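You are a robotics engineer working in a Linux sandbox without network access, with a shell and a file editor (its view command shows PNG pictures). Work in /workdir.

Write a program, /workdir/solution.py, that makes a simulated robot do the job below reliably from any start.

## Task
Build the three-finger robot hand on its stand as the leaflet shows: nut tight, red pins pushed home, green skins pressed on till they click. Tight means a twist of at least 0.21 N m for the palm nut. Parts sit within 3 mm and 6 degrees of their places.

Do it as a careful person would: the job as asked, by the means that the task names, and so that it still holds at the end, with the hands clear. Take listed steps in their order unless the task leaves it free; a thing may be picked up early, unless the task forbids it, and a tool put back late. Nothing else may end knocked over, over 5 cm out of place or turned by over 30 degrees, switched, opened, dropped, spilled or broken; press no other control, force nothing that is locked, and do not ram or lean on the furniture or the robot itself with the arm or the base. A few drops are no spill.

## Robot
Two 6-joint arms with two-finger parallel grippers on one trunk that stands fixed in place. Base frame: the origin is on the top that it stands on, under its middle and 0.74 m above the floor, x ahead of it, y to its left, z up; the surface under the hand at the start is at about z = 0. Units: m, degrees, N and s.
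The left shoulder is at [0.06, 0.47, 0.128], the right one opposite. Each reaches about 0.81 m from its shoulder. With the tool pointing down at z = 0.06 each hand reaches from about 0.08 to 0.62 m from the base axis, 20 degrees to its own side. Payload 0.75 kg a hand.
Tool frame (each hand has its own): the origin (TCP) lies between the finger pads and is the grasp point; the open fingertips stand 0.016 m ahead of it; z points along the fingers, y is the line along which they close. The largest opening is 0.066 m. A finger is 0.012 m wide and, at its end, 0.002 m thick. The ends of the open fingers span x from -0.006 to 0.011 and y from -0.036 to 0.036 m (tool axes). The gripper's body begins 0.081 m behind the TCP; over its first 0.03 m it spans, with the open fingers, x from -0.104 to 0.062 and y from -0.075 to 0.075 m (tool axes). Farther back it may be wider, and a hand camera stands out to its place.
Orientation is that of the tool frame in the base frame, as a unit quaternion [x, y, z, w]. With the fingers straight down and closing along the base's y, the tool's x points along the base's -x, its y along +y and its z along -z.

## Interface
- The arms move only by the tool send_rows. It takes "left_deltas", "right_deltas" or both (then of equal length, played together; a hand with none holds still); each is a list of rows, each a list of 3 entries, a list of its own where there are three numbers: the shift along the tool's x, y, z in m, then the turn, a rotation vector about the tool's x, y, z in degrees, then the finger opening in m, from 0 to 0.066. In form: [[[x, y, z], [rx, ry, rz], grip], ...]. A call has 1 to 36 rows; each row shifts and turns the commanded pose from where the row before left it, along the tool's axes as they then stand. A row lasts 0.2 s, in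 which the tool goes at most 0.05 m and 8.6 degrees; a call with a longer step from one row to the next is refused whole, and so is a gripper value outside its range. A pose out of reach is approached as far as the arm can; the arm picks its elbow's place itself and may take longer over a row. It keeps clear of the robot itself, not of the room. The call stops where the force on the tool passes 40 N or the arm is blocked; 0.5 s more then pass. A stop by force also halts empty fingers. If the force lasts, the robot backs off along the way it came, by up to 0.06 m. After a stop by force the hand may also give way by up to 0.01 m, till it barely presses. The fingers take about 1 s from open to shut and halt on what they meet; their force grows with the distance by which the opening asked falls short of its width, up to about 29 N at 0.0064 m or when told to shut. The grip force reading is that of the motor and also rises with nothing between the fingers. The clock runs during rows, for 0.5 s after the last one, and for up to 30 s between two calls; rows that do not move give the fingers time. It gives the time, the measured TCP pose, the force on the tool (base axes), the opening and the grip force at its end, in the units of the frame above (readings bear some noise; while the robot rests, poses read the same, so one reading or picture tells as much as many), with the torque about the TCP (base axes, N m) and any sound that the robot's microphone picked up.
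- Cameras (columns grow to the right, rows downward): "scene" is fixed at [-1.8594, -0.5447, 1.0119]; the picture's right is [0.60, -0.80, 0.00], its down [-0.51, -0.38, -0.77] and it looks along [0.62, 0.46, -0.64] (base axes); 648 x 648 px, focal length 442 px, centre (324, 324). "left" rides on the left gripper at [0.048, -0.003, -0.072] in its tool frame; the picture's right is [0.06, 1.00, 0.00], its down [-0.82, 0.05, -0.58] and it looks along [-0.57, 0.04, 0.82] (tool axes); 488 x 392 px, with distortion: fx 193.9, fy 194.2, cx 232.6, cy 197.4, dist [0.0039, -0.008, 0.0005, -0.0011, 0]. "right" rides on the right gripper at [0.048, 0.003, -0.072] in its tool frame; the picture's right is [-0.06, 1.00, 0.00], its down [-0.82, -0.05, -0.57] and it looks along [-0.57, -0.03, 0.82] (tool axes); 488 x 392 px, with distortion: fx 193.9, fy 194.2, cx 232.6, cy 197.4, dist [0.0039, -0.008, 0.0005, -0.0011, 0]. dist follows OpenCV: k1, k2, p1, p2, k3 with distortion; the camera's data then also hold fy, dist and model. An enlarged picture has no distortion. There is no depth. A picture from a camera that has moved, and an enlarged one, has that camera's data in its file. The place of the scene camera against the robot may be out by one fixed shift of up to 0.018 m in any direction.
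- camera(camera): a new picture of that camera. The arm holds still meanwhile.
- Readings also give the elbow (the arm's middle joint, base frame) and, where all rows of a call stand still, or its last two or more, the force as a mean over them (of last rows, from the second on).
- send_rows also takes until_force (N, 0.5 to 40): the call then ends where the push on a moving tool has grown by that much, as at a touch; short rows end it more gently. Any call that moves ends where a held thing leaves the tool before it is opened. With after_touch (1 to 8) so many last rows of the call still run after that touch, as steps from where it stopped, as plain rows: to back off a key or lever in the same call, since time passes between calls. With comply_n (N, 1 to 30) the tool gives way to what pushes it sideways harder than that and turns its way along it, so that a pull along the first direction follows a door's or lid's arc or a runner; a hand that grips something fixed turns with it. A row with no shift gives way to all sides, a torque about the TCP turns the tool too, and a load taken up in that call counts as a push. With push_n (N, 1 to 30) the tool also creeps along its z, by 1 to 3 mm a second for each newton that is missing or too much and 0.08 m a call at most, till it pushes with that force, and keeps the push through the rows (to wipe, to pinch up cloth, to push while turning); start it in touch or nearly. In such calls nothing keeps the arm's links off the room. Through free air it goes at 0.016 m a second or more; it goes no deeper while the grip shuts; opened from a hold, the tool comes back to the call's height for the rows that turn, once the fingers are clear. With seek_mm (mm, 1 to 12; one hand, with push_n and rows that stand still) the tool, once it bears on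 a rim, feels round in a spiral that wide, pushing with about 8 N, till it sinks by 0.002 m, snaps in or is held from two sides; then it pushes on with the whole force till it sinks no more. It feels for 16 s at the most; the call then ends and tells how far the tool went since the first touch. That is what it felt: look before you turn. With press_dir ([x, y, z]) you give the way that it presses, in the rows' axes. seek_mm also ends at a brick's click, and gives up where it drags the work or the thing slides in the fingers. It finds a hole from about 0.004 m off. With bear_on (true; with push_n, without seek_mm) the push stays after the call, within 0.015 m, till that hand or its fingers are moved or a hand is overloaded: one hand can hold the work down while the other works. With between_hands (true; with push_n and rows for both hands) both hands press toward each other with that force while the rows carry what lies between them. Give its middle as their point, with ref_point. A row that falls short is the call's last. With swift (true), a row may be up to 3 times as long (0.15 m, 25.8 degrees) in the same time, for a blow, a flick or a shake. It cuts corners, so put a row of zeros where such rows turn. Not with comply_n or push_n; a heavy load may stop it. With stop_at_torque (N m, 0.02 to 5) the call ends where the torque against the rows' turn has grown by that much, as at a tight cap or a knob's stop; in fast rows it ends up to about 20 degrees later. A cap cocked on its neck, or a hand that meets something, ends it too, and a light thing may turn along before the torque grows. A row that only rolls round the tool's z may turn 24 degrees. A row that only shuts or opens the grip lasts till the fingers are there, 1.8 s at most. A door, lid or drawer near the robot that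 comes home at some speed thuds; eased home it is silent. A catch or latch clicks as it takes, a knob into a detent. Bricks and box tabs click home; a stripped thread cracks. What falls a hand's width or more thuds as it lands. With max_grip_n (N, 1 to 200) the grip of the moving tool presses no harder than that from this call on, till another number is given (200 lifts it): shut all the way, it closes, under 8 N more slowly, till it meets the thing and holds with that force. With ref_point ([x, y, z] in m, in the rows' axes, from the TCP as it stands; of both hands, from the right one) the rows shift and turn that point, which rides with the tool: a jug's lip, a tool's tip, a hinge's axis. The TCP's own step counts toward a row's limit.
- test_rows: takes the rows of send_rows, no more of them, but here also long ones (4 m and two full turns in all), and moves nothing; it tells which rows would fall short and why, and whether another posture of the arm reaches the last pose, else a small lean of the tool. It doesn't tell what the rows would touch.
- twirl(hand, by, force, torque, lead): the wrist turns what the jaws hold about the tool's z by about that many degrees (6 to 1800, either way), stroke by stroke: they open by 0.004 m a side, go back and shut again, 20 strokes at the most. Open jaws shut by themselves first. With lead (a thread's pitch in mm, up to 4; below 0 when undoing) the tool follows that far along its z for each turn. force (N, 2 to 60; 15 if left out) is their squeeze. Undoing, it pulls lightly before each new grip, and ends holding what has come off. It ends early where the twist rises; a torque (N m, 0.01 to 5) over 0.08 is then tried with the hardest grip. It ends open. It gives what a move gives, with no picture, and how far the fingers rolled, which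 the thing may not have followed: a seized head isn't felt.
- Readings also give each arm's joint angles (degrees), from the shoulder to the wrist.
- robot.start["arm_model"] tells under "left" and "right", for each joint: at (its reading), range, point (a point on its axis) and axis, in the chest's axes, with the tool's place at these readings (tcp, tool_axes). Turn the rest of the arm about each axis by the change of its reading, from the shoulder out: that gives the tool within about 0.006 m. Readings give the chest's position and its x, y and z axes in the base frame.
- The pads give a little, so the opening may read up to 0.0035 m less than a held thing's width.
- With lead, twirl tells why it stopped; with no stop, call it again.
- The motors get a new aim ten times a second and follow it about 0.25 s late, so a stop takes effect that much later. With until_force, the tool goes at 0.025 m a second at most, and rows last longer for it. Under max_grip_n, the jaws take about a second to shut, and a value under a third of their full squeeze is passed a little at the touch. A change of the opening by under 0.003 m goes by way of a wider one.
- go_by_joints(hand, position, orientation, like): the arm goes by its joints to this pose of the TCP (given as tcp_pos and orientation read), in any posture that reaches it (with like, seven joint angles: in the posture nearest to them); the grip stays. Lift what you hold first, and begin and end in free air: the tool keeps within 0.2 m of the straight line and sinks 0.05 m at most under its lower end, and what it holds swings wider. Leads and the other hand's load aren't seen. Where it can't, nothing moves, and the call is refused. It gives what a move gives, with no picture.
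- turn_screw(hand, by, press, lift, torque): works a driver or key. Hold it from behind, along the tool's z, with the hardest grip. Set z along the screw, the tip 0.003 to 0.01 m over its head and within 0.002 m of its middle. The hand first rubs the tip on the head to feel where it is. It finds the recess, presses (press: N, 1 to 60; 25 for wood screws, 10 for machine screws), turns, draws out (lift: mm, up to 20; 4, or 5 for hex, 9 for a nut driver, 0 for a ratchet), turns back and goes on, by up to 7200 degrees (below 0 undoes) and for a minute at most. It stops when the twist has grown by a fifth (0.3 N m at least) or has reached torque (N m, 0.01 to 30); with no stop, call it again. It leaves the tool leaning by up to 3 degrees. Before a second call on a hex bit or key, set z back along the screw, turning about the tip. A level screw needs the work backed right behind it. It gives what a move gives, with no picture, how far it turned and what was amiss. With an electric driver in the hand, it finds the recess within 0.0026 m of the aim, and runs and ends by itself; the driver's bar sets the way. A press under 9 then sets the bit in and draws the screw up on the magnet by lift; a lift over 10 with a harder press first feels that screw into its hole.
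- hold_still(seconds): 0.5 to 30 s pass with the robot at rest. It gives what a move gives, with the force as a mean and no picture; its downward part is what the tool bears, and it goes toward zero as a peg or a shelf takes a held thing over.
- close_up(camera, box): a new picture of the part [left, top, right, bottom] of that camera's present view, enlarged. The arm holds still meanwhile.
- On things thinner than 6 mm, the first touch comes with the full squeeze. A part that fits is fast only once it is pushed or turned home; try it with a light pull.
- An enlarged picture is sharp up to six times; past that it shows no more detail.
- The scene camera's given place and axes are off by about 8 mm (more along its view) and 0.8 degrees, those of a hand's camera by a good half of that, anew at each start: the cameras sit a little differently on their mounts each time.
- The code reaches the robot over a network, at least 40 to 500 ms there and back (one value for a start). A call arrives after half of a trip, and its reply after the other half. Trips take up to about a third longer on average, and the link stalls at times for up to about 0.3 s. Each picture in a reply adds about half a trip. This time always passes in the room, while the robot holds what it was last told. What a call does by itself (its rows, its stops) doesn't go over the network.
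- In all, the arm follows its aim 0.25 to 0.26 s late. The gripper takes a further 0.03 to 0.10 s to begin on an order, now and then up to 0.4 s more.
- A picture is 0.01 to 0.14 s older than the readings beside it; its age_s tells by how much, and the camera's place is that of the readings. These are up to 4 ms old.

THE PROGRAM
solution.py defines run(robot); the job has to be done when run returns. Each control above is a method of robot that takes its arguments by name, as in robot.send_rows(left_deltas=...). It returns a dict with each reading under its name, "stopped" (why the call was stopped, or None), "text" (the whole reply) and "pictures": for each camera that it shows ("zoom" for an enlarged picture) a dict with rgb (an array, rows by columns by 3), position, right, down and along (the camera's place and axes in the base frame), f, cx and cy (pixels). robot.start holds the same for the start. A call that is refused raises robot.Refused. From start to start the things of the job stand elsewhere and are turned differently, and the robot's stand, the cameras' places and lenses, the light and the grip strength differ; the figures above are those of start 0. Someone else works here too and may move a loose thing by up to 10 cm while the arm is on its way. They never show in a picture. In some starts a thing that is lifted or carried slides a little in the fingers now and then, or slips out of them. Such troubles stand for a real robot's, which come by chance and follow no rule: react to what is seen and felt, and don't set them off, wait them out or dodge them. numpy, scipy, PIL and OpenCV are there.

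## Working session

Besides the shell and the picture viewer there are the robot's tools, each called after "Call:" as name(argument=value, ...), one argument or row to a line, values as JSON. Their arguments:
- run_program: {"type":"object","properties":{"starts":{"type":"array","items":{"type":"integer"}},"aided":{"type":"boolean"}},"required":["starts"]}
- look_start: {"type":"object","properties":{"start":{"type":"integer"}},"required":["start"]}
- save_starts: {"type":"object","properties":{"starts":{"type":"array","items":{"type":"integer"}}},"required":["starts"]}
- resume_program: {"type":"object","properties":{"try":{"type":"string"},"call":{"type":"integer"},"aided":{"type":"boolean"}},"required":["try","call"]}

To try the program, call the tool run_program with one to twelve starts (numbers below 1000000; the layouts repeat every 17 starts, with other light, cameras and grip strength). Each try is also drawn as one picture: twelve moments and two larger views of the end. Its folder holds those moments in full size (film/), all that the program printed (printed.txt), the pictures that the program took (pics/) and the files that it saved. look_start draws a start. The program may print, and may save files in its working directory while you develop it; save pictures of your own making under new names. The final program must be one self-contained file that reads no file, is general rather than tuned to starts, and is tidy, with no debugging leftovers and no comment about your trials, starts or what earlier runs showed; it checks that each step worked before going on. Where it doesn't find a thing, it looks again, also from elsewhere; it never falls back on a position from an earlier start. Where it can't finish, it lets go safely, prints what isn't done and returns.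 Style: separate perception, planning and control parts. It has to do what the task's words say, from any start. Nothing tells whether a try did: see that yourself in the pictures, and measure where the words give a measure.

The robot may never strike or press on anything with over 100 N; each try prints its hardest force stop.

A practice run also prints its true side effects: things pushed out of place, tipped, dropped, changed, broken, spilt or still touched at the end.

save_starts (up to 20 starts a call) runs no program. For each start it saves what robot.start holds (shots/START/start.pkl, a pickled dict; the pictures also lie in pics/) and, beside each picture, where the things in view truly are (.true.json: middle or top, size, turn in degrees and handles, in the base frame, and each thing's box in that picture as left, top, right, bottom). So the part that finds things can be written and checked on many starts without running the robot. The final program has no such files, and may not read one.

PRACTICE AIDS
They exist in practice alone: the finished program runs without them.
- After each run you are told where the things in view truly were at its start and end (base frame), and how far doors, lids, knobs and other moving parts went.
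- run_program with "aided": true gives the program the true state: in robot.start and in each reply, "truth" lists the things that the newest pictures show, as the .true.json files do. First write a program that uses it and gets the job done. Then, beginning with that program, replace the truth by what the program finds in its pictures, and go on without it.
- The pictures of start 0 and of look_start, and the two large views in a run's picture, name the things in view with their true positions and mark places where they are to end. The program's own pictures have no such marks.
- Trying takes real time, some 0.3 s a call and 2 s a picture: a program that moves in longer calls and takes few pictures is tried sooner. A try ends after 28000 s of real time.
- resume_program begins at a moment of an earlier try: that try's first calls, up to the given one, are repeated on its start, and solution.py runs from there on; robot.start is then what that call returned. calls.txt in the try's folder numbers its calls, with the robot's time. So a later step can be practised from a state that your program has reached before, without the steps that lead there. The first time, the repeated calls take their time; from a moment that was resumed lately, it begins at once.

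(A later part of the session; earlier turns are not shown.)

```bash
cd /workdir && cat src/a_geometry.py src/b_parts.py
```

```text
"""Builds the three-finger robot hand on its stand, in the order of the leaflet.

Lengths are in millimetres and angles in degrees, except where the robot is spoken to.
"""
from dataclasses import dataclass
from functools import cache

import cv2
import numpy as np
from scipy.spatial import ConvexHull
from scipy.spatial.transform import Rotation


# ======================================================================================
# Geometry
# ======================================================================================

def frame(position=(0, 0, 0), turn=(0, 0, 0)):
    """A pose from a position and a rotation vector in degrees."""
    pose = np.eye(4)
    pose[:3, :3] = cv2.Rodrigues(np.radians(np.asarray(turn, float)))[0]
    pose[:3, 3] = position
    return pose


def shift(x=0.0, y=0.0, z=0.0):
    return frame((x, y, z))


def spin(x=0.0, y=0.0, z=0.0):
    return frame(turn=(x, y, z))


def inverse(pose):
    back = np.eye(4)
    back[:3, :3] = pose[:3, :3].T
    back[:3, 3] = -pose[:3, :3].T @ pose[:3, 3]
    return back


def carry(pose, points):
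    return np.asarray(points, float) @ pose[:3, :3].T + pose[:3, 3]


def turn_of(pose):
    return Rotation.from_matrix(pose[:3, :3]).as_rotvec(degrees=True)


def offset_of(pose):
    """Shift and rotation vector of a pose, as six numbers."""
    return np.r_[pose[:3, 3], turn_of(pose)]


def heading(pose):
    return np.degrees(np.arctan2(pose[1, 0], pose[0, 0]))


def lean(pose):
    return np.degrees(np.arccos(np.clip(pose[2, 2], -1, 1)))


def wrap(angle, period=360.0):
    return (angle + period / 2) % period - period / 2


def unit(vectors):
    vectors = np.asarray(vectors, float)
    return vectors / np.maximum(np.linalg.norm(vectors, axis=-1, keepdims=True), 1e-12)


class Shape:
    """A rigid thing as the edges that it shows and the convex solids with which it hides others."""

    SPACING = 1.5

    def __init__(self, detail=12.0):
        self.detail = detail                    # the most pixels to a millimetre at which its edges look smooth
        self.creases = np.zeros((0, 4, 3))      # point, tangent and the normals of both faces
        self.fillets = np.zeros(0)              # the radius with which each crease is rounded
        self.rounds = np.zeros((0, 3, 3))       # point on the axis, axis, (radius, normal's radial and axial part)
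        self.solids = []                        # (plane normals, plane offsets, centre, radius, windows)

    def add(self, other, pose=np.eye(4)):
        turn = pose[:3, :3]
        creases = other.creases @ turn.T
        creases[:, 0] += pose[:3, 3]
        rounds = other.rounds.copy()
        rounds[:, 0], rounds[:, 1] = carry(pose, rounds[:, 0]), rounds[:, 1] @ turn.T
        self.creases = np.concatenate([self.creases, creases])
        self.fillets = np.concatenate([self.fillets, other.fillets])
        self.rounds = np.concatenate([self.rounds, rounds])
        for normals, offsets, centre, radius, windows in other.solids:
            normals, windows = normals @ turn.T, [(back @ inverse(pose), half) for back, half in windows]
            self.solids.append((normals, offsets + normals @ pose[:3, 3], carry(pose, centre), radius, windows))
        return self

    def corners(self):
        return np.concatenate([self.creases[:, 0], self.rounds[:, 0]])

    def _crease(self, points, tangents, one, other, fillet):
        rows = np.stack(np.broadcast_arrays(points, tangents, one, other), axis=1)
        self.creases = np.concatenate([self.creases, rows])
        self.fillets = np.concatenate([self.fillets, np.full(len(rows), float(fillet))])

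    def line(self, start, end, one, other, spacing=SPACING, fillet=0.0):
        start, end = np.asarray(start, float), np.asarray(end, float)
        length = np.linalg.norm(end - start)
        count = max(1, int(round((length - 1.5) / spacing)))
        margin = min(0.75 / length, 0.4)
        along = margin + (1 - 2 * margin) * (np.arange(count) + 0.5) / count
        self._crease(start + along[:, None] * (end - start), unit(end - start), unit(one), unit(other), fillet)
        return self

    def rim(self, length, width, z, spacing=SPACING):
        """A rectangular outline on a face that looks up."""
        corners = [(sx * length / 2, sy * width / 2, z) for sx, sy in ((1, 1), (-1, 1), (-1, -1), (1, -1))]
        for i in range(4):
            self.line(corners[i - 1], corners[i], (0, 0, 1), (0, 0, 1), spacing)
        return self

    def ring(self, radius, z, one=(0, 1), other=(0, 1), spacing=SPACING, fillet=0.0):
        """A circle about z; the faces' normals are given by their radial and axial part."""
        count = max(20, int(2 * np.pi * radius / spacing))
        angle = (np.arange(count) + 0.5) * 2 * np.pi / count
        out = np.stack([np.cos(angle), np.sin(angle), 0 * angle], axis=1)
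        up = np.array([0.0, 0.0, 1.0])
        faces = [out * face[0] + up * face[1] for face in (one, other)]
        self._crease(out * radius + up * z, np.cross(up, out), *faces, fillet)
        return self

    def box(self, length, width, bottom, top, spacing=SPACING, fillet=0.0):
        """A block whose upright edges may be rounded."""
        half = np.array([length, width, top - bottom]) / 2
        centre = np.array([0, 0, (bottom + top) / 2])
        axes = np.eye(3)
        for i in range(3):
            j, k = (i + 1) % 3, (i + 2) % 3
            for one in (axes[j], -axes[j]):
                for other in (axes[k], -axes[k]):
                    middle, reach = centre + (one + other) * half, axes[i] * (half - fillet * (i < 2))
                    self.line(middle - reach, middle + reach, one, other, spacing, fillet * (i == 2))
        normals = np.vstack([axes, -axes])
        self.solids.append((normals, normals @ centre + np.tile(half, 2), centre, np.linalg.norm(half), []))
        return self

    def hull(self, corners):
        """A solid round these corners that shows no edges of its own."""
        corners = np.asarray(corners, float)
        planes = np.unique(ConvexHull(corners).equations.round(6), axis=0)
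        centre = corners.mean(0)
        self.solids.append((planes[:, :3], -planes[:, 3], centre, np.linalg.norm(corners - centre, axis=1).max(), []))
        return self

    def turned(self, profile, spacing=SPACING, fillet=0.0):
        """A convex body about z, from its (radius, z) corners, bottom to top."""
        profile = np.array([(0, profile[0][1])] + list(profile) + [(0, profile[-1][1])], float)
        steps = np.diff(profile, axis=0)
        lengths = np.linalg.norm(steps, axis=1)
        faces = unit(np.stack([steps[:, 1], -steps[:, 0]], axis=1))
        angle = np.arange(16) * np.pi / 8
        normals, offsets = [(0, 0, -1), (0, 0, 1)], [-profile[0, 1], profile[-1, 1]]
        for i in range(1, len(steps)):
            if lengths[i] > 0 and lengths[i - 1] > 0 and faces[i] @ faces[i - 1] < 0.8:
                self.ring(*profile[i], faces[i - 1], faces[i], spacing, fillet)
            if i == len(steps) - 1:
                break
            count = max(1, int(round(lengths[i] / spacing)))
            for radius, z in profile[i] + steps[i] * ((np.arange(count) + 0.5) / count)[:, None]:
                row = [[(0, 0, z), (0, 0, 1), (radius, *faces[i])]]
                self.rounds = np.concatenate([self.rounds, row])
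            normals += [(faces[i][0] * np.cos(a), faces[i][0] * np.sin(a), faces[i][1]) for a in angle]
            offsets += [faces[i] @ (profile[i] * (0.98, 1))] * len(angle)
        centre = np.array([0, 0, (profile[0, 1] + profile[-1, 1]) / 2])
        radius = np.linalg.norm(profile - (0, centre[2]), axis=1).max()
        self.solids.append((np.array(normals, float), np.array(offsets), centre, radius, []))
        return self

    def window(self, pose, length, width, bottom, top):
        """A rectangular opening right through the solid that was added last."""
        self.solids[-1][4].append((inverse(pose), np.array([length, width]) / 2))
        return self.add(Shape().rim(length, width, bottom).rim(length, width, top), pose)

    def edges(self, eye):
        """Points and tangents of the creases and outlines that the eye sees."""
        corner, tangent, one, other = self.creases.transpose(1, 0, 2)
        sight = unit(eye - corner)
        faces = np.stack([(sight * one).sum(1), (sight * other).sum(1)])
        facing = faces.max(0) > 0.03
        grazing = unit(np.cross(tangent, sight))
        grazing *= np.sign((grazing * (one + other)).sum(1, keepdims=True))
        bulge = np.where(faces.min(0)[:, None] > 0.03, unit(one + other), grazing)
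        rounded = corner + (bulge - one - other) * self.fillets[:, None]
        points, tangents = [rounded[facing]], [tangent[facing]]
        corners = [corner[facing]]
        base, axis, (radius, radial, axial) = self.rounds[:, 0], self.rounds[:, 1], self.rounds[:, 2].T
        height = ((eye - base) * axis).sum(1)
        aside = eye - base - axis * height[:, None]
        cosine = (radius - axial * height / np.maximum(radial, 1e-6)) / np.maximum(np.linalg.norm(aside, axis=1), 1e-6)
        real = np.abs(cosine) < 1
        sine = np.sqrt(np.maximum(1 - cosine ** 2, 0))
        for side in (1, -1):
            out = unit(aside) * cosine[:, None] + np.cross(axis, unit(aside)) * (side * sine)[:, None]
            point = base + out * radius[:, None]
            points.append(point[real])
            corners.append(point[real])
            tangents.append(unit(np.cross(out * radial[:, None] + axis * axial[:, None], eye - point))[real])
        shown = ~self.hides(np.concatenate(corners), eye)
        return np.concatenate(points)[shown], np.concatenate(tangents)[shown]

    def clearance(self, points):
        """How far the nearest of the points stays from the solids, roughly."""
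        return min((points @ normals.T - offsets).max(1).min() for normals, offsets, *_ in self.solids)

    def hides(self, points, eye, grown=-0.12):
        """Which of the points the solids hide from the eye."""
        hidden = np.zeros(len(points), bool)
        rays = eye - points
        span = np.maximum((rays ** 2).sum(1), 1e-9)
        for normals, offsets, centre, radius, windows in self.solids:
            nearest = np.clip(((centre - points) * rays).sum(1) / span, 0, 1)
            miss = np.linalg.norm(points + rays * nearest[:, None] - centre, axis=1)
            near = np.flatnonzero((miss < radius + max(grown, 0)) & ~hidden)
            if len(near):
                room, rate = offsets + grown - points[near] @ normals.T, rays[near] @ normals.T
                reach = room / np.where(np.abs(rate) < 1e-9, 1e-9, rate)
                enter = np.where(rate <= -1e-9, reach, 0).max(1)
                leave = np.where(rate > -1e-9, reach, 1).min(1)
                hidden[near] = enter < leave
                for back, half in windows:
                    ends = carry(back, points[near] + rays[near] * np.clip([enter, leave], 0, 1)[..., None])
                    hidden[near] &= (np.abs(ends[..., :2]) > half - grown).any(axis=(0, 2))
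        return hidden


# ======================================================================================
# The parts, as measured. Each has its origin in the middle of the face that it comes to rest on.
# ======================================================================================

def dome(radius, z):
    return [(radius * np.cos(a), z + radius * np.sin(a)) for a in np.radians([0, 15, 30, 45, 60, 75, 85])]


def make_stand():
    shape = Shape().turned([(60, 36.1), (60, 50)], spacing=2).turned([(2.85, 50), (2.85, 82.1), (2, 83.2)])
    for k in range(3):
        shape.add(Shape().rim(31.1, 25.1, 50), spin(z=120 * k) @ shift(38))
    for k in range(4):
        shape.add(Shape().turned([(4.4, 14), (4.4, 18.8)]), spin(z=90 * k) @ shift(54.1, 54.1))
    return shape


def make_knuckle():
    shape = Shape().box(30, 23.8, 1, 9.9).box(21.9, 23.8, 9.9, 41).rim(12.3, 10.6, 41)
    for side in (90, -90):
        shape.add(Shape().ring(3.1, 11.9), shift(z=30.1) @ spin(x=side))
    return shape


def make_cover():
    shape = Shape().turned([(59.85, 0), (59.85, 5)], spacing=2)
    for k in range(3):
        shape.window(spin(z=120 * k) @ shift(38), 23.3, 25.35, 0, 5)
    return shape.turned([(14.8, 5), (14.8, 23)]).ring(3.55, 23)


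def make_nut():
    return Shape(detail=3.5).turned([(14.8, 1.8), (14.8, 13.9)]).ring(3.25, 13.9)


def make_link():
    shape = Shape().box(21.95, 19.95, 0, 45.7, fillet=1.05).ring(4.42, 45.7).box(11.5, 9.8, -21, 0)
    for side in (90, -90):
        for z in (8.25, 28.3):
            shape.add(Shape().ring(2.75, 10.25), shift(z=z) @ spin(x=side))
    return shape


def make_pin():
    head = Shape().turned([(5.65, 0), (6.52, 0.87), (6.52, 11.25), (5.72, 12.05)])
    return head.turned([(2, -24.8), (2.63, -23.8), (2.63, 0)])


def make_core():
    shape = Shape().turned([(3, -9), (4, -8), (4, 0)]).turned([(9.42, 0), (9.42, 8.8), (8.9, 9.6)])
    return shape.turned([(5.97, 9.6)] + dome(5.97, 21.3))


def make_skin():
    return Shape().turned([(9.4, 0)] + dome(9.4, 17.6))


def make_knuckle_kit():
    return Shape().box(220, 220, 0, 7, spacing=4)


def make_finger_kit():
    shape = Shape().box(200, 220, 0, 7, spacing=4)
    for x in (-62, 0, 62):
        shape.add(Shape().box(20.3, 18.4, 7, 29.6), shift(x, 80)).add(Shape().box(16.3, 16.3, 7, 17.6), shift(x, -32))
    return shape


def make_finger_outlines(gap):
    """The outlines of both fingertips as their camera sees them, in the tool's frame."""
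    shape, facing = Shape(), (0.5, 0, -1)
    for side in (1, -1):
        y = gap / 2
        shape.line((-2.35, side * (y + 0.1), 15), (-16, side * (y + 4), -24), facing, facing, 1.0)
        shape.line((-2, side * y, 16), (8, side * y, 16), facing, facing, 0.6)
        shape.line((7.8, side * (y + 2.4), 15), (13.1, side * (y + 13), -9), facing, facing, 1.0)
    return shape


def slab(xs, ys, zs):
    return [(x, y, z) for x in xs for y in ys for z in zs]


TIPS = 16.0     # from the tool's origin to the fingertips
PAD = 3.0       # the middle of a fingertip, along the tool's x
WEDGE = slab((-2, 8), (0, 2), [16]) + slab((-19.5, 22.5), (4.5, 26), [-38]) + slab((-27, 26), (6.5, 28), [-63])
LOBE = slab((20, 30), (5, 27), [-44]) + slab((20, 33), (6, 28), [-54]) + slab((20, 29), (6.5, 28), [-66])
BODY = np.array(slab((-17, 23), (-75, -40, 0, 40, 75), (-81, -105)) + slab((45, 62), (-9, 9), (-70, -90))
                + slab((-60, -82, -104), (-32, 0, 32), (-100, -140)), float)


def make_fingers(gap):
    """Both fingers as solids."""
    shape = Shape()
    for side in (1, -1):
        for corners in (WEDGE, LOBE):
            shape.hull((np.array(corners) + (0, gap / 2, 0)) * (1, side, 1))
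    return shape


@cache
def finger_points(gap, upto=TIPS):
    """Points all through both fingers, up to this far along the tool."""
    corners = np.array(WEDGE) + (0, gap / 2, 0)
    one, other = np.triu_indices(len(corners), 1)
    points = np.concatenate([corners[one] + share * (corners[other] - corners[one]) for share in np.linspace(0, 1, 13)])
    points = np.concatenate([points[points[:, 2] <= upto], np.array(LOBE) + (0, gap / 2, 0)])
    return np.concatenate([points, points * (1, -1, 1)])


def make_mast():
    """The robot's own mast, which leans back from its foot."""
    shape = Shape().turned([(60, 0), (60, 30), (48, 70), (36, 115)])
    return shape.add(Shape().turned([(22, 0), (22, 600)]), shift(-18, 0, 100) @ spin(y=-16.7))


@dataclass(eq=False)
class Kind:
    """What is known of one sort of part, in its own frame."""
    name: str
    shape: Shape
    turns: tuple        # the turns about z that leave it alike; none for a round part
    width: float        # between the fingers
    tips: float         # where the fingertips grip it
    foot: float         # its lowest point
    top: float
    plunge: float       # the way from the first touch to its seat


KNUCKLE = Kind("knuckle", make_knuckle(), (0, 180), 23.8, 27, 0, 41, 10)
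COVER = Kind("cover", make_cover(), (0, 120, 240), 29.6, 13, 0, 23, 33)
NUT = Kind("nut", make_nut(), (), 29.7, 5, 0, 14, 10)
LINK = Kind("link", make_link(), (0, 180), 19.8, 33, -21, 45.7, 21)
PIN = Kind("pin", make_pin(), (), 13.0, 0, -24.8, 12, 25)
CORE = Kind("core", make_core(), (), 18.8, 3.5, -9, 27.3, 9)
SKIN = Kind("skin", make_skin(), (), 18.8, 7, 0, 27, 17)


@dataclass(eq=False)
class Part:
    """One part with its place in the kit and its seat on the stand."""
    kind: Kind
    slot: np.ndarray
    seat: np.ndarray
    state: str = "kit"      # then "held", "placed" and "built"; "lost" while it is nowhere to be seen
    fast: bool = False      # whether it was felt or heard to go home
    tool: np.ndarray = None     # where the hand let go of it, in the stand's frame


def leaflet():
    """The parts in the order of their assembly, for the knuckle kit and for the finger kit."""
    fingers = [spin(z=120 * k) @ shift(38) for k in range(3)]
    columns = (-62, 0, 62)
    palm = [Part(KNUCKLE, shift(x, -62, 7), finger @ shift(z=40)) for x, finger in zip((-66, 0, 66), fingers)]
    palm += [Part(COVER, shift(-38, 38.2, 7) @ spin(z=90), shift(z=50)), Part(NUT, shift(68, 55, 7), shift(z=73))]
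    digits = [Part(kind, shift(x) @ slot, finger @ seat) for kind, slot, seat in (
        (LINK, shift(0, 80, 29.7), shift(z=81)),
        (PIN, shift(0, 16, 13.75) @ spin(x=90), shift(0, 12.4, 69.9) @ spin(x=-90)),
        (CORE, shift(0, -32, 17.7), shift(z=127.2)),
        (SKIN, shift(0, -76.1, 7.45), shift(z=137.2))) for x, finger in zip(columns, fingers)]
    return palm, digits


STAND, MAST = make_stand(), make_mast()
```

```bash
cd /workdir && cat src/c_vision.py src/d_eye.py
```

```text
# ======================================================================================
# Perception: pictures and fitting shapes to them
# ======================================================================================

class Picture:
    """One undistorted picture of a hand camera."""

    def __init__(self, data):
        rgb = np.ascontiguousarray(data["rgb"])
        self.f = float(data["f"])
        self.centre = np.array([data["cx"], data["cy"]], float) - 0.5
        if data.get("dist") is not None:
            lens = np.array([[self.f, 0, self.centre[0]], [0, data.get("fy", self.f), self.centre[1]], [0, 0, 1]])
            ideal = np.array([[self.f, 0, self.centre[0]], [0, self.f, self.centre[1]], [0, 0, 1]])
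            maps = cv2.initUndistortRectifyMap(lens, np.array(data["dist"], float), None, ideal, rgb.shape[1::-1], cv2.CV_32F)
            rgb = cv2.remap(rgb, *maps, cv2.INTER_CUBIC, borderMode=cv2.BORDER_REPLICATE)
        self.rgb = rgb
        self.size = np.array(rgb.shape[1::-1])
        self.tones = cv2.GaussianBlur(np.sqrt(rgb.astype(np.float32) + 12) * 16, (0, 0), 0.7)
        self.grain = max(float(np.median(np.linalg.norm(np.diff(self.tones, axis=1), axis=2))), 0.25)

    def project(self, points):
        return self.centre + self.f * points[..., :2] / np.maximum(points[..., 2:], 1.0)

    def rays(self, pixels):
        pixels = (np.asarray(pixels, float) - self.centre) / self.f
        return np.concatenate([pixels, np.ones_like(pixels[..., :1])], axis=-1)

    def holds(self, pixels, margin=3):
        return ((pixels > margin) & (pixels < self.size - 1 - margin)).all(axis=-1)

    def sample(self, image, pixels):
        pixels = np.asarray(pixels, np.float32)
        return cv2.remap(image, pixels[..., 0], pixels[..., 1], cv2.INTER_LINEAR, borderMode=cv2.BORDER_REPLICATE)

    def contrast(self, pixels, normals, reach):
        """How strong an edge lies across each normal, in grains, at whole pixels up to the reach."""
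        steps = np.arange(-reach - 1, reach + 2)
        line = pixels[:, None] + normals[:, None] * steps[None, :, None]
        along = (normals[:, ::-1] * (1, -1))[:, None]
        tones = sum(self.sample(self.tones, line + along * side) for side in (-1.5, 0, 1.5)) / 3
        return np.linalg.norm(tones[:, 2:] - tones[:, :-2], axis=2) / (2 * self.grain)

    def crossings(self, pixels, normals, reach):
        """The edges along each normal: their distances and how far each can be trusted."""
        strength = self.contrast(pixels, normals, reach + 1)
        before, here, after = strength[:, :-2], strength[:, 1:-1], strength[:, 2:]
        peak = (here >= before) & (here > after)
        distance = np.arange(-reach, reach + 1) + 0.5 * (before - after) / np.minimum(before - 2 * here + after, -1e-6)
        trust = np.clip((here - 1.0) / 2.5, 0, 1) * np.sqrt(here / np.maximum(here.max(1, keepdims=True), 1e-6))
        return distance, np.where(peak, trust, 0)


def visible_edges(shape, pose, blockers=()):
    """Edge points and tangents of the posed shape that the camera sees, in the shape's frame."""
    points, tangents = shape.edges(inverse(pose)[:3, 3])
    seen = carry(pose, points)
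    keep = (seen[:, 2] > 15) & (np.abs(seen[:, :2]) < 1.4 * seen[:, 2:]).all(1)
    for other, other_pose in blockers:
        back = inverse(other_pose)
        keep[keep] = ~other.hides(carry(back, seen[keep]), back[:3, 3], grown=0.4)
    return points[keep], tangents[keep]


def edges_in(picture, pose, points, tangents):
    """Those edge points that lie in the picture, with their pixels and normals there."""
    seen = carry(pose, points)
    pixels = picture.project(seen)
    along = picture.project(seen + 0.1 * tangents @ pose[:3, :3].T) - pixels
    keep = picture.holds(pixels) & (np.linalg.norm(along, axis=1) > 0.012 * picture.f / seen[:, 2])
    return points[keep], pixels[keep], unit(along[keep])[:, ::-1] * (1, -1)


class Fit:
    """A shape's pose in the camera's frame, with the share of its edges that the pictures bear out."""

    def __init__(self, pose, score=0.0, count=0, doubt=None):
        self.pose, self.score, self.count, self.doubt = pose, score, count, doubt


def fit_shape(shape, guess, pictures, leeway, about=None, blockers=(), reaches=(8, 4, 2, 2), start=None):
    """Moves a shape onto the edges in pictures that were all taken from one place.

    leeway: how far the guess may be out, along and about the axes of the frame `about`.
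    """
    about = guess if about is None else about
    local = inverse(about) @ guess
    state = np.zeros(6) if start is None else offset_of(inverse(about) @ start @ inverse(local))
    stiffness = np.diag(1 / np.square(np.asarray(leeway, float)))
    pose = about @ frame(state[:3], state[3:]) @ local
    found = Fit(pose)
    for reach in reaches:
        edges = visible_edges(shape, pose, blockers)
        sets = []
        for picture in pictures:
            points, pixels, normals = edges_in(picture, pose, *edges)
            if len(points):
                sets.append((picture, points, pixels, normals, *picture.crossings(pixels, normals, reach)))
        if sum(len(entry[1]) for entry in sets) < 12:
            return Fit(pose)
        for width in np.linspace(0.6, 0.35, 4) * reach:
            system, pull, agreed = stiffness.copy(), -stiffness @ state, []
            for picture, points, pixels, normals, distance, trust in sets:
                seen = carry(pose, points)
                errors = distance - ((picture.project(seen) - pixels) * normals).sum(1)[:, None]
                weights = trust * np.exp(-0.5 * np.square(errors / width))
                best = (np.arange(len(points)), weights.argmax(1))
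                error, weight = errors[best], weights[best] / (2.0 * width) ** 2
                slope = np.c_[normals, -(normals * seen[:, :2]).sum(1) / seen[:, 2]] * picture.f / seen[:, 2:]
                slope, arm = slope @ about[:3, :3], carry(inverse(about), seen) - state[:3]
                jacobian = np.c_[slope, np.radians(np.cross(arm, slope))]
                system += jacobian.T @ (jacobian * weight[:, None])
                pull += jacobian.T @ (weight * error)
                agreed.append(np.minimum(2 * trust[best], 1) * (np.abs(error) < 1.0))
            state = state + np.linalg.solve(system, pull)
            pose = about @ frame(state[:3], state[3:]) @ local
        agreed = np.concatenate(agreed)
        found = Fit(pose, agreed.mean(), len(agreed), np.linalg.inv(system))
    return found


def slide_onto(shape, guess, picture, reach, blockers=(), tries=3):
    """Poses at which the shape, slid across the picture by up to reach pixels, lies best on its edges."""
    points, pixels, normals = edges_in(picture, guess, *visible_edges(shape, guess, blockers))
    if len(points) < 12:
        return [guess]
    every = max(1, len(points) // 400)
    pixels, normals = pixels[::every], normals[::every]
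    span = int(reach * 1.42) + 2
    strength = np.clip((picture.contrast(pixels, normals, span) - 1.0) / 4, 0, 1).astype(np.float32)
    strength = cv2.GaussianBlur(strength, (7, 1), 1.5)
    grid = np.stack(np.meshgrid(*[np.arange(-reach, reach + 1)] * 2), axis=-1)
    index = np.rint(grid.reshape(-1, 2) @ normals.T).astype(int) + span
    votes = strength[np.arange(len(pixels)), index].mean(1).reshape(grid.shape[:2]).astype(np.float32)
    peaks = np.argwhere(votes >= cv2.dilate(votes, np.ones((7, 7))))
    peaks = sorted(peaks, key=lambda peak: -votes[tuple(peak)])[:tries]
    depth = carry(guess, points)[:, 2].mean()
    return [shift(*(grid[tuple(peak)] * depth / picture.f)) @ guess for peak in peaks
            if votes[tuple(peak)] > 0.7 * votes[tuple(peaks[0])]]


def edge_maps(picture, slack):
    """For eight directions, how near each pixel lies to an edge that runs across that direction."""
    dx, dy = (cv2.Sobel(picture.tones, cv2.CV_32F, *order, scale=0.125) for order in ((1, 0), (0, 1)))
    xx, xy, yy = (dx * dx).sum(2), (dx * dy).sum(2), (dy * dy).sum(2)
    direction = 0.5 * np.arctan2(2 * xy, xx - yy)
    strength = np.clip((np.sqrt(xx + yy) / picture.grain - 1.0) / 4, 0, 1)
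    disc = cv2.getStructuringElement(cv2.MORPH_ELLIPSE, (2 * slack - 1, 2 * slack - 1))
    maps = []
    for angle in np.arange(8) * np.pi / 8:
        aligned = strength * np.clip((np.cos(2 * (direction - angle)) - 0.6) / 0.25, 0, 1)
        near = cv2.GaussianBlur(cv2.dilate(aligned.astype(np.float32), disc), (0, 0), 0.6 * slack)
        maps.append(np.pad(near - 0.7 * cv2.blur(near, (12 * slack + 1,) * 2), 1))
    return np.array(maps)


def scan_for(shape, poses, camera, picture, reach, blockers=(), slack=3, tries=5):
    """The best places for a shape that rests in one of these poses, slid over the bench by up to reach."""
    maps, back, found = edge_maps(picture, slack), inverse(camera), []
    step = slack * carry(back, poses[0][:3, 3])[2] / picture.f
    line = np.arange(-int(reach / step), int(reach / step) + 1) * step
    slides = np.stack(np.meshgrid(line, line, [0.0]), axis=-1).reshape(-1, 3)
    free = np.ones(maps.shape[1:], bool)
    for other, other_pose in blockers:
        pixels = np.stack(np.meshgrid(*[np.arange(0, n, 4) for n in picture.size]), axis=-1)
        rays = carry(inverse(other_pose), 400 * picture.rays(pixels).reshape(-1, 3))
        hidden = other.hides(rays, inverse(other_pose)[:3, 3], grown=1.0).reshape(pixels.shape[:2])
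        free &= cv2.resize(hidden.astype(np.uint8), free.shape[::-1]) == 0
    maps = maps * free
    for pose in poses:
        points, tangents = shape.edges(inverse(back @ pose)[:3, 3])
        every = max(1, len(points) // 250)
        seen, tangents = carry(back @ pose, points[::every]), tangents[::every] @ (back @ pose)[:3, :3].T
        along = picture.project(seen + 0.1 * tangents) - picture.project(seen)
        sector = np.rint(np.arctan2(-along[:, 0], along[:, 1]) * 8 / np.pi).astype(int) % 8
        moved = seen.astype(np.float32) + (slides @ back[:3, :3].T).astype(np.float32)[:, None]
        pixels = np.clip(picture.project(moved) + 1.5, 0, picture.size + 1).astype(int)
        votes = maps[sector, pixels[..., 1], pixels[..., 0]].mean(1).reshape(len(line), -1)
        peaks = np.flatnonzero(votes >= cv2.dilate(votes, np.ones((5, 5))))
        found += [(votes.flat[peak], shift(*slides[peak]) @ pose) for peak in peaks[np.argsort(-votes.flat[peaks])[:tries]]]
    found.sort(key=lambda entry: -entry[0])
    return [pose for _, pose in found[:tries]]


def find_mount(picture, gap, nominal):
    """Where the camera truly sits on the hand, from the outlines of the dark fingers in its picture."""
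    outlines, tool = make_finger_outlines(gap), inverse(nominal)
    points, pixels, normals = edges_in(picture, tool, *visible_edges(outlines, tool))
    inside = np.c_[np.full(len(points), 1.0), np.sign(points[:, 1]) * (gap / 2 + 6), np.zeros(len(points))]
    normals *= np.sign(((pixels - picture.project(carry(tool, inside))) * normals).sum(1, keepdims=True))
    shifts = np.stack(np.meshgrid(*[np.arange(-n, n + 0.1, 1.0) for n in (9, 9, 18)]), axis=-1).reshape(-1, 3)
    pixels = picture.project(carry(tool, points)[None] + shifts[:, None])
    light = np.log(cv2.GaussianBlur(picture.rgb.astype(np.float32).mean(2), (0, 0), 1.0) + 10)
    step = picture.sample(light, pixels + 2 * normals) - picture.sample(light, pixels - 2 * normals)
    guess = shift(*shifts[np.clip(step, -0.3, 1.0).mean(1).argmax()]) @ tool
    found = fit_shape(outlines, guess, [picture], (3, 3, 3, 0.3, 0.3, 0.3), reaches=(3, 2, 2))
    return inverse(found.pose), found.score


# ======================================================================================
# Perception: where the hand truly is, and where things are against it
# ======================================================================================

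class Calibration:
    """A Kalman filter over the joints' offsets, the fingers' place on the wrist and one landmark's pose."""

    LANDMARK = slice(12, 18)

    def __init__(self, linkage):
        self.linkage = linkage
        self.state = np.zeros(18)
        self.doubt = np.diag(np.square([0.5, 0.7, 1.0, 2.5, 2.5, 2.5, 1.5, 1.5, 1.5, 0.6, 0.6, 0.6] + [1.0] * 6))
        self.anchor, self.joints = np.eye(4), None

    def tool(self, joints, state=None):
        state = self.state if state is None else state
        return self.linkage.pose(joints + state[:6]) @ frame(state[6:9], state[9:12])

    def joints_for(self, goal, near=None):
        goal = goal @ inverse(frame(self.state[6:9], self.state[9:12]))
        joints = self.linkage.posture(goal) if near is None else self.linkage.solve(goal, near + self.state[:6])
        return None if joints is None else joints - self.state[:6]

    def landmark(self, state=None):
        state = self.state if state is None else state
        return self.anchor @ frame(state[12:15], state[15:18])

    def adopt(self, pose):
        """Begins with a new landmark, of which it is known only that it rests level on the bench."""
        self.anchor, self.joints = shift(*pose[:2, 3]) @ spin(z=heading(pose)), None
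        self.state[self.LANDMARK] = self.doubt[self.LANDMARK] = self.doubt[:, self.LANDMARK] = 0
        self.doubt[self.LANDMARK, self.LANDMARK] = np.diag(np.square([50, 50, 1.2, 0.2, 0.2, 20]))

    def learn(self, joints, mount, fit):
        """Takes in a sighting of the landmark, unless it shows that the landmark has been moved."""
        def misfit(state):
            return offset_of(inverse(self.landmark(state)) @ self.tool(joints, state) @ mount @ fit.pose)

        if self.joints is not None:
            travel = np.linalg.norm(joints - self.joints)
            drift = np.array([0.1, 0.1, 0.1, 0.02, 0.02, 0.04]) * np.sqrt(0.5 + travel / 4)
            self.doubt[self.LANDMARK, self.LANDMARK] += np.diag(np.square(drift))
        self.joints, prior = joints, self.state.copy()
        noise = fit.doubt + np.diag(np.square([0.12, 0.12, 0.15, 0.06, 0.06, 0.06]))
        for _ in range(3):
            error = misfit(self.state)
            slope = np.array([misfit(self.state + 1e-3 * axis) - error for axis in np.eye(18)]).T / 1e-3
            error, weights = error + slope @ (prior - self.state), np.linalg.inv(slope @ self.doubt @ slope.T + noise)
            gain = self.doubt @ slope.T @ weights
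            self.state = prior - gain @ error
        self.surprise = error @ weights @ error
        if self.surprise > 150:
            self.state = prior
            return False
        self.doubt -= gain @ slope @ self.doubt
        self.doubt = (self.doubt + self.doubt.T) / 2
        return True


class Eye:
    """The camera of one hand."""

    def __init__(self, robot, arm):
        self.robot, self.arm = robot, arm
        data = robot.start["pictures"][arm.side]
        nominal = np.eye(4)
        nominal[:3, :3] = Rotation.from_matrix(np.array([data["right"], data["down"], data["along"]]).T).as_matrix()
        nominal[:3, 3] = np.array(data["position"]) * 1000
        self.lens = Picture(data)
        self.mount, self.mount_score = find_mount(self.lens, arm.gap, inverse(arm.pose) @ nominal)

    @property
    def pose(self):
        return self.arm.pose @ self.mount

    def fingers(self):
        return make_fingers(self.arm.gap), inverse(self.mount)

    def take(self, points, margin=6.0, detail=12.0):
        """An enlarged picture round these points of the camera's frame."""
        size = self.lens.size
        pixels = np.clip(self.lens.project(points), 0, size)
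        scale = self.lens.f / np.median(points[:, 2])
        low, high = pixels.min(0) - margin * scale, pixels.max(0) + margin * scale
        span = size * np.clip(max(*((high - low) / size), scale / detail), 1 / 6, 1)
        corner = np.clip((low + high - span) / 2, 0, size - span)
        box = [int(round(value)) for value in (*corner, *(corner + span))]
        return Picture(self.robot.close_up(camera=self.arm.side, box=box)["pictures"]["zoom"])

    def search(self, shape, poses, reach, blockers=()):
        """Finds a landmark anywhere within reach of the first pose; blockers are in the camera's frame."""
        corners = np.array([(x, y, 0) for x in (-reach, reach) for y in (-reach, reach)])
        points = (carry(poses[0], shape.corners())[::20, None] + corners).reshape(-1, 3)
        picture, back = self.take(carry(inverse(self.pose), points)), inverse(self.pose)
        fits = [fit_shape(shape, back @ pose, [picture], (20, 20, 10, 3, 3, 6), blockers=blockers, reaches=(10, 7, 5, 3, 2))
                for pose in scan_for(shape, poses, self.pose, picture, reach, blockers)]
        return max(fits, key=lambda fit: fit.score * np.sqrt(fit.count))

    def sight(self, shape, pose, leeway, blockers=(), reach=12.0, about=None, guesses=()):
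        """Fits a shape that is expected at this pose in the camera's frame or at other guesses, give or take reach."""
        points = carry(pose, visible_edges(shape, pose, blockers)[0])
        points = points[self.lens.holds(self.lens.project(points))]
        if len(points) < 12:
            return Fit(pose)
        picture = self.take(points, max(reach / 2, 3), shape.detail)
        pixels = int(reach * picture.f / np.median(points[:, 2]))
        fits = [fit_shape(shape, pose, [picture], leeway, about, blockers, (9, 6, 4, 2, 2), start)
                for guess in (pose, *guesses) for start in slide_onto(shape, guess, picture, pixels, blockers)]
        return max(fits, key=lambda fit: fit.score)
```

```bash
cd /workdir && cat src/d_plan.py src/e_control.py
```

```text
# ======================================================================================
# Planning: grasps and ways
# ======================================================================================

PIN_SHORT = 8.0     # how far short of home a pin is let go, to be pushed the rest of the way
SPARE = 11.0        # how much wider than a part the fingers open to take it


def pointing_down(yaw, pitch=0.0):
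    """The tool's turn when its camera faces this way and its fingers lean that far the same way."""
    return spin(z=yaw) @ spin(y=180 - pitch)


def raised(pose, height):
    return shift(z=height) @ pose


def mast_room(tool):
    """How far the gripper's body stays from the mast."""
    return MAST.clearance(carry(tool, BODY))


def base_room(arm, tool, gap):
    """How far the fingers stay from the base of their own arm."""
    points = carry(tool, finger_points(gap))
    return np.maximum(np.linalg.norm(points[:, :2] - arm.linkage.points[0, :2], axis=1) - 110, points[:, 2] - 88).min()


def route(start, goal, height, roll):
    """Positions of the tool, a row each, and the share of its turn: up, round the mast and down."""
    ends = np.array([start[:3, 3], goal[:3, 3]])
    radii, angles = np.linalg.norm(ends[:, :2], axis=1), np.arctan2(ends[:, 1], ends[:, 0])
    wide = roll > 30 or abs(angles[1] - angles[0]) > 0.6
    swing = np.maximum(radii, 165 if wide else 0)
    heights = np.maximum(ends[:, 2], height)
    stops = np.array([(radii[0], angles[0], ends[0, 2], 0), (radii[0], angles[0], heights[0], 0),
                      (swing[0], angles[0], heights[0], 0), (swing[1], angles[1], heights[1], 1),
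                      (radii[1], angles[1], heights[1], 1), (radii[1], angles[1], ends[1, 2], 1)])
    rows = []
    for one, other in zip(stops, stops[1:]):
        change = np.abs(other - one)
        length = np.linalg.norm(change[:3] * (1, swing.max(), 1))
        count = int(np.ceil(max(length / 22, change[3] * roll / 5.5) - 1e-6))
        shares = np.arange(1, count + 1) / max(count, 1)
        for radius, angle, z, share in one + (shares - np.sin(2 * np.pi * shares) / 20)[:, None] * (other - one):
            rows.append(((radius * np.cos(angle), radius * np.sin(angle), z), share))
    return rows or [(ends[1], 1.0)]


def strain(arm, tool, gap=40.0):
    """How awkward a pose of the tool is for the arm: 0 when easy, above 100 when it cannot be had."""
    joints = arm.calibration.joints_for(tool)
    if joints is None:
        return 1000.0
    room, stretch, mast = arm.linkage.room(joints), arm.linkage.stretch(joints), mast_room(tool)
    base = min(base_room(arm, pose, gap) for pose in (tool, arm.linkage.pose(joints)))
    barred = room < 4 or stretch > 0.985 or mast < 3 or base < 1
    return (100.0 * barred + max(0, 20 - room) / 4 + max(0, stretch - 0.89) * 70 + max(0, 25 - mast) / 4
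            + max(0, 10 - base) / 1.5)


def viewpoint(arm, target, distance, aside=0.0):
    """A pose from which the camera sees the target clear of the fingers."""
    shoulder = arm.linkage.points[0]
    ahead = np.degrees(np.arctan2(*(target - shoulder)[1::-1]))
    poses = [(pitch / 10 + abs(turn) / 30, shift(*target) @ pointing_down(ahead + aside + turn, pitch) @ shift(-28, 0, 72 - distance))
             for pitch in (0, 10, 20, 30, 40) for turn in (0, 25, -25, 50, -50)]
    return min(poses, key=lambda entry: entry[0] + strain(arm, entry[1]))[1]


def grasps(kind, resting):
    """The ways to hold a part, as (cost, the tool's pose in the part's frame, the width between the fingers)."""
    if kind is PIN:
        head = inverse(resting) @ shift(*carry(resting, (0, 0, 7))) @ spin(z=heading(resting @ spin(y=90)))
        ways = ((0, 0, 18), (0.5, 0, 14), (2, 0, 10), (3, 180, -16), (3.5, 180, -12), (5, 180, -8))
        return [(cost + roll ** 2 / 120, head @ spin(x=roll) @ shift(z=abs(roll) / 20 - 3) @ pointing_down(yaw, pitch)
                 @ shift(-PAD, 0, -TIPS), kind.width) for roll in (0, 10, -10, 16, -16, 22, -22) for cost, yaw, pitch in ways]
    yaws = {KNUCKLE.name: range(0, 360, 90), LINK.name: range(0, 360, 90), COVER.name: range(0, 360, 60)}.get(kind.name, range(0, 360, 30))
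    pitches = (0,) if kind is NUT else (0, 10, -10, 20, -20, 30)
    across = 0.0 if kind is NUT else PAD
    return [(abs(pitch) / 8, shift(z=kind.tips) @ pointing_down(yaw, pitch) @ shift(-across, 0, -TIPS),
             21.85 if kind in (KNUCKLE, LINK) and yaw % 180 else kind.width) for yaw in yaws for pitch in pitches]


def seatings(kind, seat, held):
    """The poses in which a part that is held so may go onto its seat."""
    if kind is PIN:
        up, level = -held[2, :3], seat[2, :3]
        upright = np.degrees(np.arctan2(level[1], level[0]) - np.arctan2(up[1], up[0]))
        return [seat @ spin(z=upright + turn) for turn in range(-40, 41, 5)]
    return [seat @ spin(z=turn) for turn in kind.turns or range(0, 360, 15)]


def hovering(kind, seat, skyline):
    """Where a part waits, clear of all that is built, before it goes onto its seat."""
    if kind is PIN:
        return raised(seat @ shift(z=kind.plunge + 9), 25)
    return raised(seat, max(skyline + 10 - seat[2, 3] - kind.foot, kind.plunge + 15))


def best_seating(arm, kind, seat, held, built, skyline):
    """Of those poses, the easiest for the arm, with its cost."""
    fingers = finger_points(kind.width + 8, 4)

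    def cost(pose):
        tool = pose @ inverse(held)
        room = built.clearance(carry(pose @ shift(z=PIN_SHORT * (kind is PIN)) @ inverse(held), fingers))
        reach = max(strain(arm, tool), strain(arm, hovering(kind, pose, skyline) @ inverse(held)))
        return reach + 2 * max(0, 5 - room) + abs(wrap(heading(tool) - 180)) / 120 + (180 - lean(tool)) / 40

    return min(((cost(pose), pose) for pose in seatings(kind, seat, held)), key=lambda entry: entry[0])


def choose_grasp(arm, kind, resting, seat, built, skyline):
    """The grasp that suits both the place where the part rests and its seat."""
    options, best, least = [], None, 100
    for cost, grasp, width in grasps(kind, resting):
        tool = resting @ grasp
        cost += max(strain(arm, raised(tool, height), width + SPARE) for height in (0, 60))
        options.append((cost + abs(wrap(heading(tool) - 180)) / 180, grasp, width))
    for cost, grasp, width in sorted(options, key=lambda entry: entry[0]):
        if cost < least:
            cost += best_seating(arm, kind, seat, inverse(grasp), built, skyline)[0]
            if cost < least:
                best, least = (grasp, width), cost
    if best is None:
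        raise Trouble("no grasp is within reach")
    return best


def stroke_ends(arm):
    """How far the hand can turn back and on about its own axis, clear of the mast and of the joint's ends."""
    def free(angle):
        return abs(arm.joints[5] + angle * arm.linkage.handedness) < 165 and mast_room(arm.pose @ spin(z=angle)) > 10

    back = on = 0
    while free(back - 5):
        back -= 5
    while free(on + 5):
        on += 5
    return back, on


# ======================================================================================
# Control: one arm with its soft, sticky joints
# ======================================================================================

OPEN = 66.0
STIFFNESS = np.array([43, 265, 227, 78, 37, 10.4])      # of the joints, in N m a radian


class Trouble(Exception):
    """A step did not work."""


class Linkage:
    """The kinematics of one arm, in the terms of its own readings."""

    def __init__(self, start, side):
        model = start["arm_model"][side]
        self.used = [i for i, axis in enumerate(model["axis"]) if np.linalg.norm(axis) > 0.5]
        chest = np.eye(4)
        chest[:3, :3], chest[:3, 3] = np.array(start["chest axes"]).T, np.array(start["chest position"]) * 1000
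        self.home = np.array(model["at"])[self.used]
        self.limits = np.array(model["range"])[self.used]
        self.points = carry(chest, np.array(model["point"])[self.used] * 1000)
        self.axes = unit(np.array(model["axis"])[self.used] @ chest[:3, :3].T)
        self.tool = chest @ frame(np.array(model["tcp"]) * 1000,
                                  Rotation.from_matrix(np.array(model["tool_axes"]).T).as_rotvec(degrees=True))
        self.handedness = np.sign(self.axes[5] @ self.tool[:3, 2])

    def _chain(self, joints):
        pose, points, axes = np.eye(4), [], []
        for point, axis, angle in zip(self.points, self.axes, joints - self.home):
            points.append(carry(pose, point))
            axes.append(pose[:3, :3] @ axis)
            step = frame(turn=axis * angle)
            step[:3, 3] = point - step[:3, :3] @ point
            pose = pose @ step
        return pose @ self.tool, np.array(points), np.array(axes)

    def pose(self, joints):
        return self._chain(joints)[0]

    def jacobian(self, joints):
        pose, points, axes = self._chain(joints)
        return np.vstack([np.radians(np.cross(axes, pose[:3, 3] - points)).T, axes.T])

    def solve(self, goal, near):
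        """The joint angles for a pose, found from a posture near it."""
        joints = np.array(near, float)
        for _ in range(60):
            pose, points, axes = self._chain(joints)
            error = np.r_[goal[:3, 3] - pose[:3, 3], turn_of(goal @ inverse(pose))]
            if np.abs(error).max() < 1e-4:
                return joints
            jacobian = np.vstack([np.radians(np.cross(axes, pose[:3, 3] - points)).T, axes.T])
            step = np.linalg.solve(jacobian.T @ jacobian + 1e-4 * np.eye(6), jacobian.T @ error)
            joints += step * min(1.0, 20 / np.abs(step).max())
        return None

    def posture(self, goal):
        """The elbow-up joint angles for a pose that points roughly down, or None."""
        sense = self.axes[0, 2]
        azimuth = np.degrees(np.arctan2(*(goal[:2, 3] - self.points[0, :2])[::-1]))
        joints = np.array([sense * azimuth, 0, 100, 0, 80, 0.0])
        upright = self.pose(joints)
        joints[5] = self.handedness * heading(inverse(upright) @ goal)
        joints = self.solve(goal, joints)
        return None if joints is None else wrap(joints)

    def stretch(self, joints):
        """The distance from shoulder to wrist, as a share of the longest."""
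        shoulder, elbow, _, wrist = self._chain(joints)[1][1:5]
        return np.linalg.norm(wrist - shoulder) / (np.linalg.norm(elbow - shoulder) + np.linalg.norm(wrist - elbow))

    def room(self, joints):
        """How far the posture stays from the nearest end stop."""
        if joints is None:
            return -180.0
        return np.minimum(joints - self.limits[:, 0], self.limits[:, 1] - joints).min()


class Friction:
    """Tracks how far each joint's command leads the joint, and the lead at which it breaks loose."""

    USUAL = np.array([0.2, 1.1, 0.5, 0.15, 0.3, 0.35])
    SCATTER = np.array([0.1, 0.2, 0.2, 0.15, 0.15, 0.2])

    def __init__(self):
        self.band = self.USUAL.copy()
        self.lead = np.zeros(6)
        self.doubt = np.array([np.diag([band ** 2, (0.25 * band) ** 2]) for band in self.USUAL])

    def lose_track(self):
        self.lead[:] = 0
        self.doubt[:, 0, 1] = self.doubt[:, 1, 0] = 0
        self.doubt[:, 0, 0] = np.square(self.USUAL)

    def learn(self, travel, pull, way):
        """After a free move in which these joints were pulled along and then eased by pull."""
        for j in range(6):
            self.doubt[j] += np.diag([0.01 + 0.006 * travel, 0.002 + 0.0005 * travel]) ** 2
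            if way[j]:
                surplus = way[j] * (self.lead[j] + pull[j]) - self.band[j]
                slope = np.array([way[j], -1.0])
                gain = self.doubt[j] @ slope / (slope @ self.doubt[j] @ slope + self.SCATTER[j] ** 2)
                self.lead[j] -= gain[0] * surplus
                self.band[j] = np.clip(self.band[j] - gain[1] * surplus, 0.4 * self.USUAL[j], 2.0 * self.USUAL[j])
                self.doubt[j] -= np.outer(gain, slope @ self.doubt[j])


class Arm:
    """Moves one hand. Its poses are true ones: the readings mended by the calibration."""

    def __init__(self, robot, side):
        self.robot, self.side = robot, side
        self.linkage = Linkage(robot.start, side)
        self.calibration = Calibration(self.linkage)
        self.friction = Friction()
        self.heard = []
        self.read(robot.start)
        self.opening = min(self.gap, OPEN)

    def read(self, reply):
        self.reply = reply
        pose = np.eye(4)
        pose[:3, :3] = Rotation.from_quat(reply[self.side + "_orientation"]).as_matrix()
        pose[:3, 3] = np.array(reply[self.side + "_tcp_pos"]) * 1000
        rough = np.array(reply[self.side + "_joint angles"])[self.linkage.used]
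        exact = self.linkage.solve(pose, rough)
        self.joints = rough if exact is None else exact
        self.gap = reply[self.side + "_finger_gap"] * 1000
        self.force = np.array(reply[self.side + "_force"])
        self.heard += [reply["heard"]] if reply.get("heard") else []
        self.twist = np.array(reply[self.side + "_torque"]) @ pose[:3, 2]
        return reply

    @property
    def pose(self):
        return self.calibration.tool(self.joints)

    def send(self, commands, **options):
        """Plays commanded postures, a row each, from the command that stands."""
        poses = [self.linkage.pose(joints) for joints in [self.joints + self.friction.lead] + list(commands)]
        steps = []
        for one, other in zip(poses, poses[1:]):
            step = offset_of(inverse(one) @ other)
            count = int(max(np.linalg.norm(step[:3]) / 45, np.linalg.norm(step[3:]) / 8)) + 1
            stops = [frame(share * step[:3], share * step[3:]) for share in np.linspace(0, 1, count + 1)]
            steps += [offset_of(inverse(last) @ stop).round(5) for last, stop in zip(stops, stops[1:])]
        return self.send_steps(steps, commands[-1], **options)

    def send_steps(self, steps, command, **options):
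        """Plays steps of the tool that lead to this commanded posture; tells whether all of them ran."""
        rows = [[(step[:3] / 1000).tolist(), step[3:].tolist(), self.opening / 1000] for step in steps]
        for first in range(0, len(rows), 36):
            try:
                reply = self.read(self.robot.send_rows(**{self.side + "_deltas": rows[first:first + 36]}, **options))
            except self.robot.Refused as refusal:
                raise Trouble(f"a move was refused: {refusal}")
            if reply["stopped"]:
                self.friction.lose_track()
                return False
        self.friction.lead = command - self.joints
        return True

    def wait(self, rows=2, **options):
        return self.send([self.joints + self.friction.lead] * rows, **options)

    def grip(self, opening, **options):
        self.opening = float(np.clip(opening, 0, OPEN))
        return self.wait(1, **options)

    def play(self, path, free=True, ease=True, load=np.zeros(6)):
        """Follows postures with the command leading by the friction; with ease it ends with the joints slack."""
        band, before = self.friction.band, self.joints
        last, way, commands = before, np.zeros(6), []
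        for row, joints in enumerate(path, 1):
            moving = np.abs(joints - last) > 0.06
            way, last = np.where(moving, np.sign(joints - last), way), np.where(moving, joints, last)
            commands.append(joints + way * band + load * row / len(path))
        pace = np.abs(path[-1] - ([before] * 3 + list(path))[-4]).max()
        if not self.send(commands + commands[-1:] * int(np.clip(2 + pace / 1.5, 2, 7)) + [path[-1]] * ease):
            raise Trouble(f"a move was stopped: {self.reply['stopped']}")
        if free:
            if np.abs(path[-1] - self.joints).max() > 4:
                self.friction.lose_track()
                raise Trouble("a move fell short")
            moved = self.joints - before
            slid = (np.abs(moved) > 0.3) | (way * (path[-1] - self.joints) > 0.3)
            self.friction.learn(np.abs(moved).max(), way * band * ease, way * slid)

    def path_through(self, poses, speed):
        """Postures, a row each, along straight lines through these poses."""
        path, joints, pose = [], self.joints, self.pose
        for goal in poses:
            step = offset_of(inverse(pose) @ goal)
            count = int(max(np.linalg.norm(step[:3]) / (0.2 * speed), np.linalg.norm(step[3:]) / 6)) + 1
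            for share in np.arange(1, count + 1) / count:
                joints = self.calibration.joints_for(pose @ frame(share * step[:3], share * step[3:]), joints)
                if self.linkage.room(joints) < 1:
                    raise Trouble("a pose is out of the arm's reach")
                path.append(joints)
            pose = goal
        return path

    def move(self, *poses, speed=80.0, **options):
        self.play(self.path_through(poses, speed), **options)

    def press(self, goal, point, force):
        """Goes to a nearby pose while this point of the hand takes up a force, which stays on."""
        jacobian = self.linkage.jacobian(self.joints)
        levers = np.degrees(jacobian[:3].T) + np.cross(jacobian[3:].T, self.pose[:3, :3] @ point)
        load = np.degrees(levers @ force / 1000 / STIFFNESS)
        path = self.path_through([goal], 15)
        self.play(path + path[-1:] * (4 - len(path)), free=False, ease=False, load=load)

    def seek(self, direction, force, width):
        """Presses this way and feels round in a spiral till what is held sinks in."""
        self.wait(3, push_n=force, seek_mm=width, press_dir=(self.pose[:3, :3].T @ direction).tolist())

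    def roll(self, angle, pace, rest=2, **options):
        """Turns the last joint alone, clockwise as the tool points, by this many degrees a row."""
        count, command = max(1, int(np.ceil(abs(angle) / pace))), self.joints + self.friction.lead
        command[5] += angle * self.linkage.handedness
        return self.send_steps(np.outer([angle / count] * count + [0.0] * rest, np.eye(6)[5]), command, **options)

    def settle(self, goal, point, axis, within):
        """Nudges the hand till this point of it lies that near the line through its goal, asking less each time."""
        for slack in np.linspace(1, 3, 9):
            miss = carry(self.pose, point) - carry(goal, point)
            if np.linalg.norm(np.cross(miss, axis)) < within * slack and abs(miss @ axis) < 1.2 * slack:
                break
            self.move(goal)

    def travel(self, goal, height):
        """Goes to a distant pose, at this height at least and round the mast."""
        end = self.calibration.joints_for(goal)
        if self.linkage.room(end) < 1:
            raise Trouble("a pose is out of the arm's reach")
        path = []
        for position, share in route(self.pose, goal, height, np.abs(end - self.joints)[3:].max()):
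            joints = self.joints + share * (end - self.joints)
            pose = self.calibration.tool(joints)
            pose[:3, 3] = position
            path.append(self.calibration.joints_for(pose, joints))
        if min(self.linkage.room(joints) for joints in path) < 0:
            raise Trouble("the way is out of the arm's reach")
        self.play(path)
```

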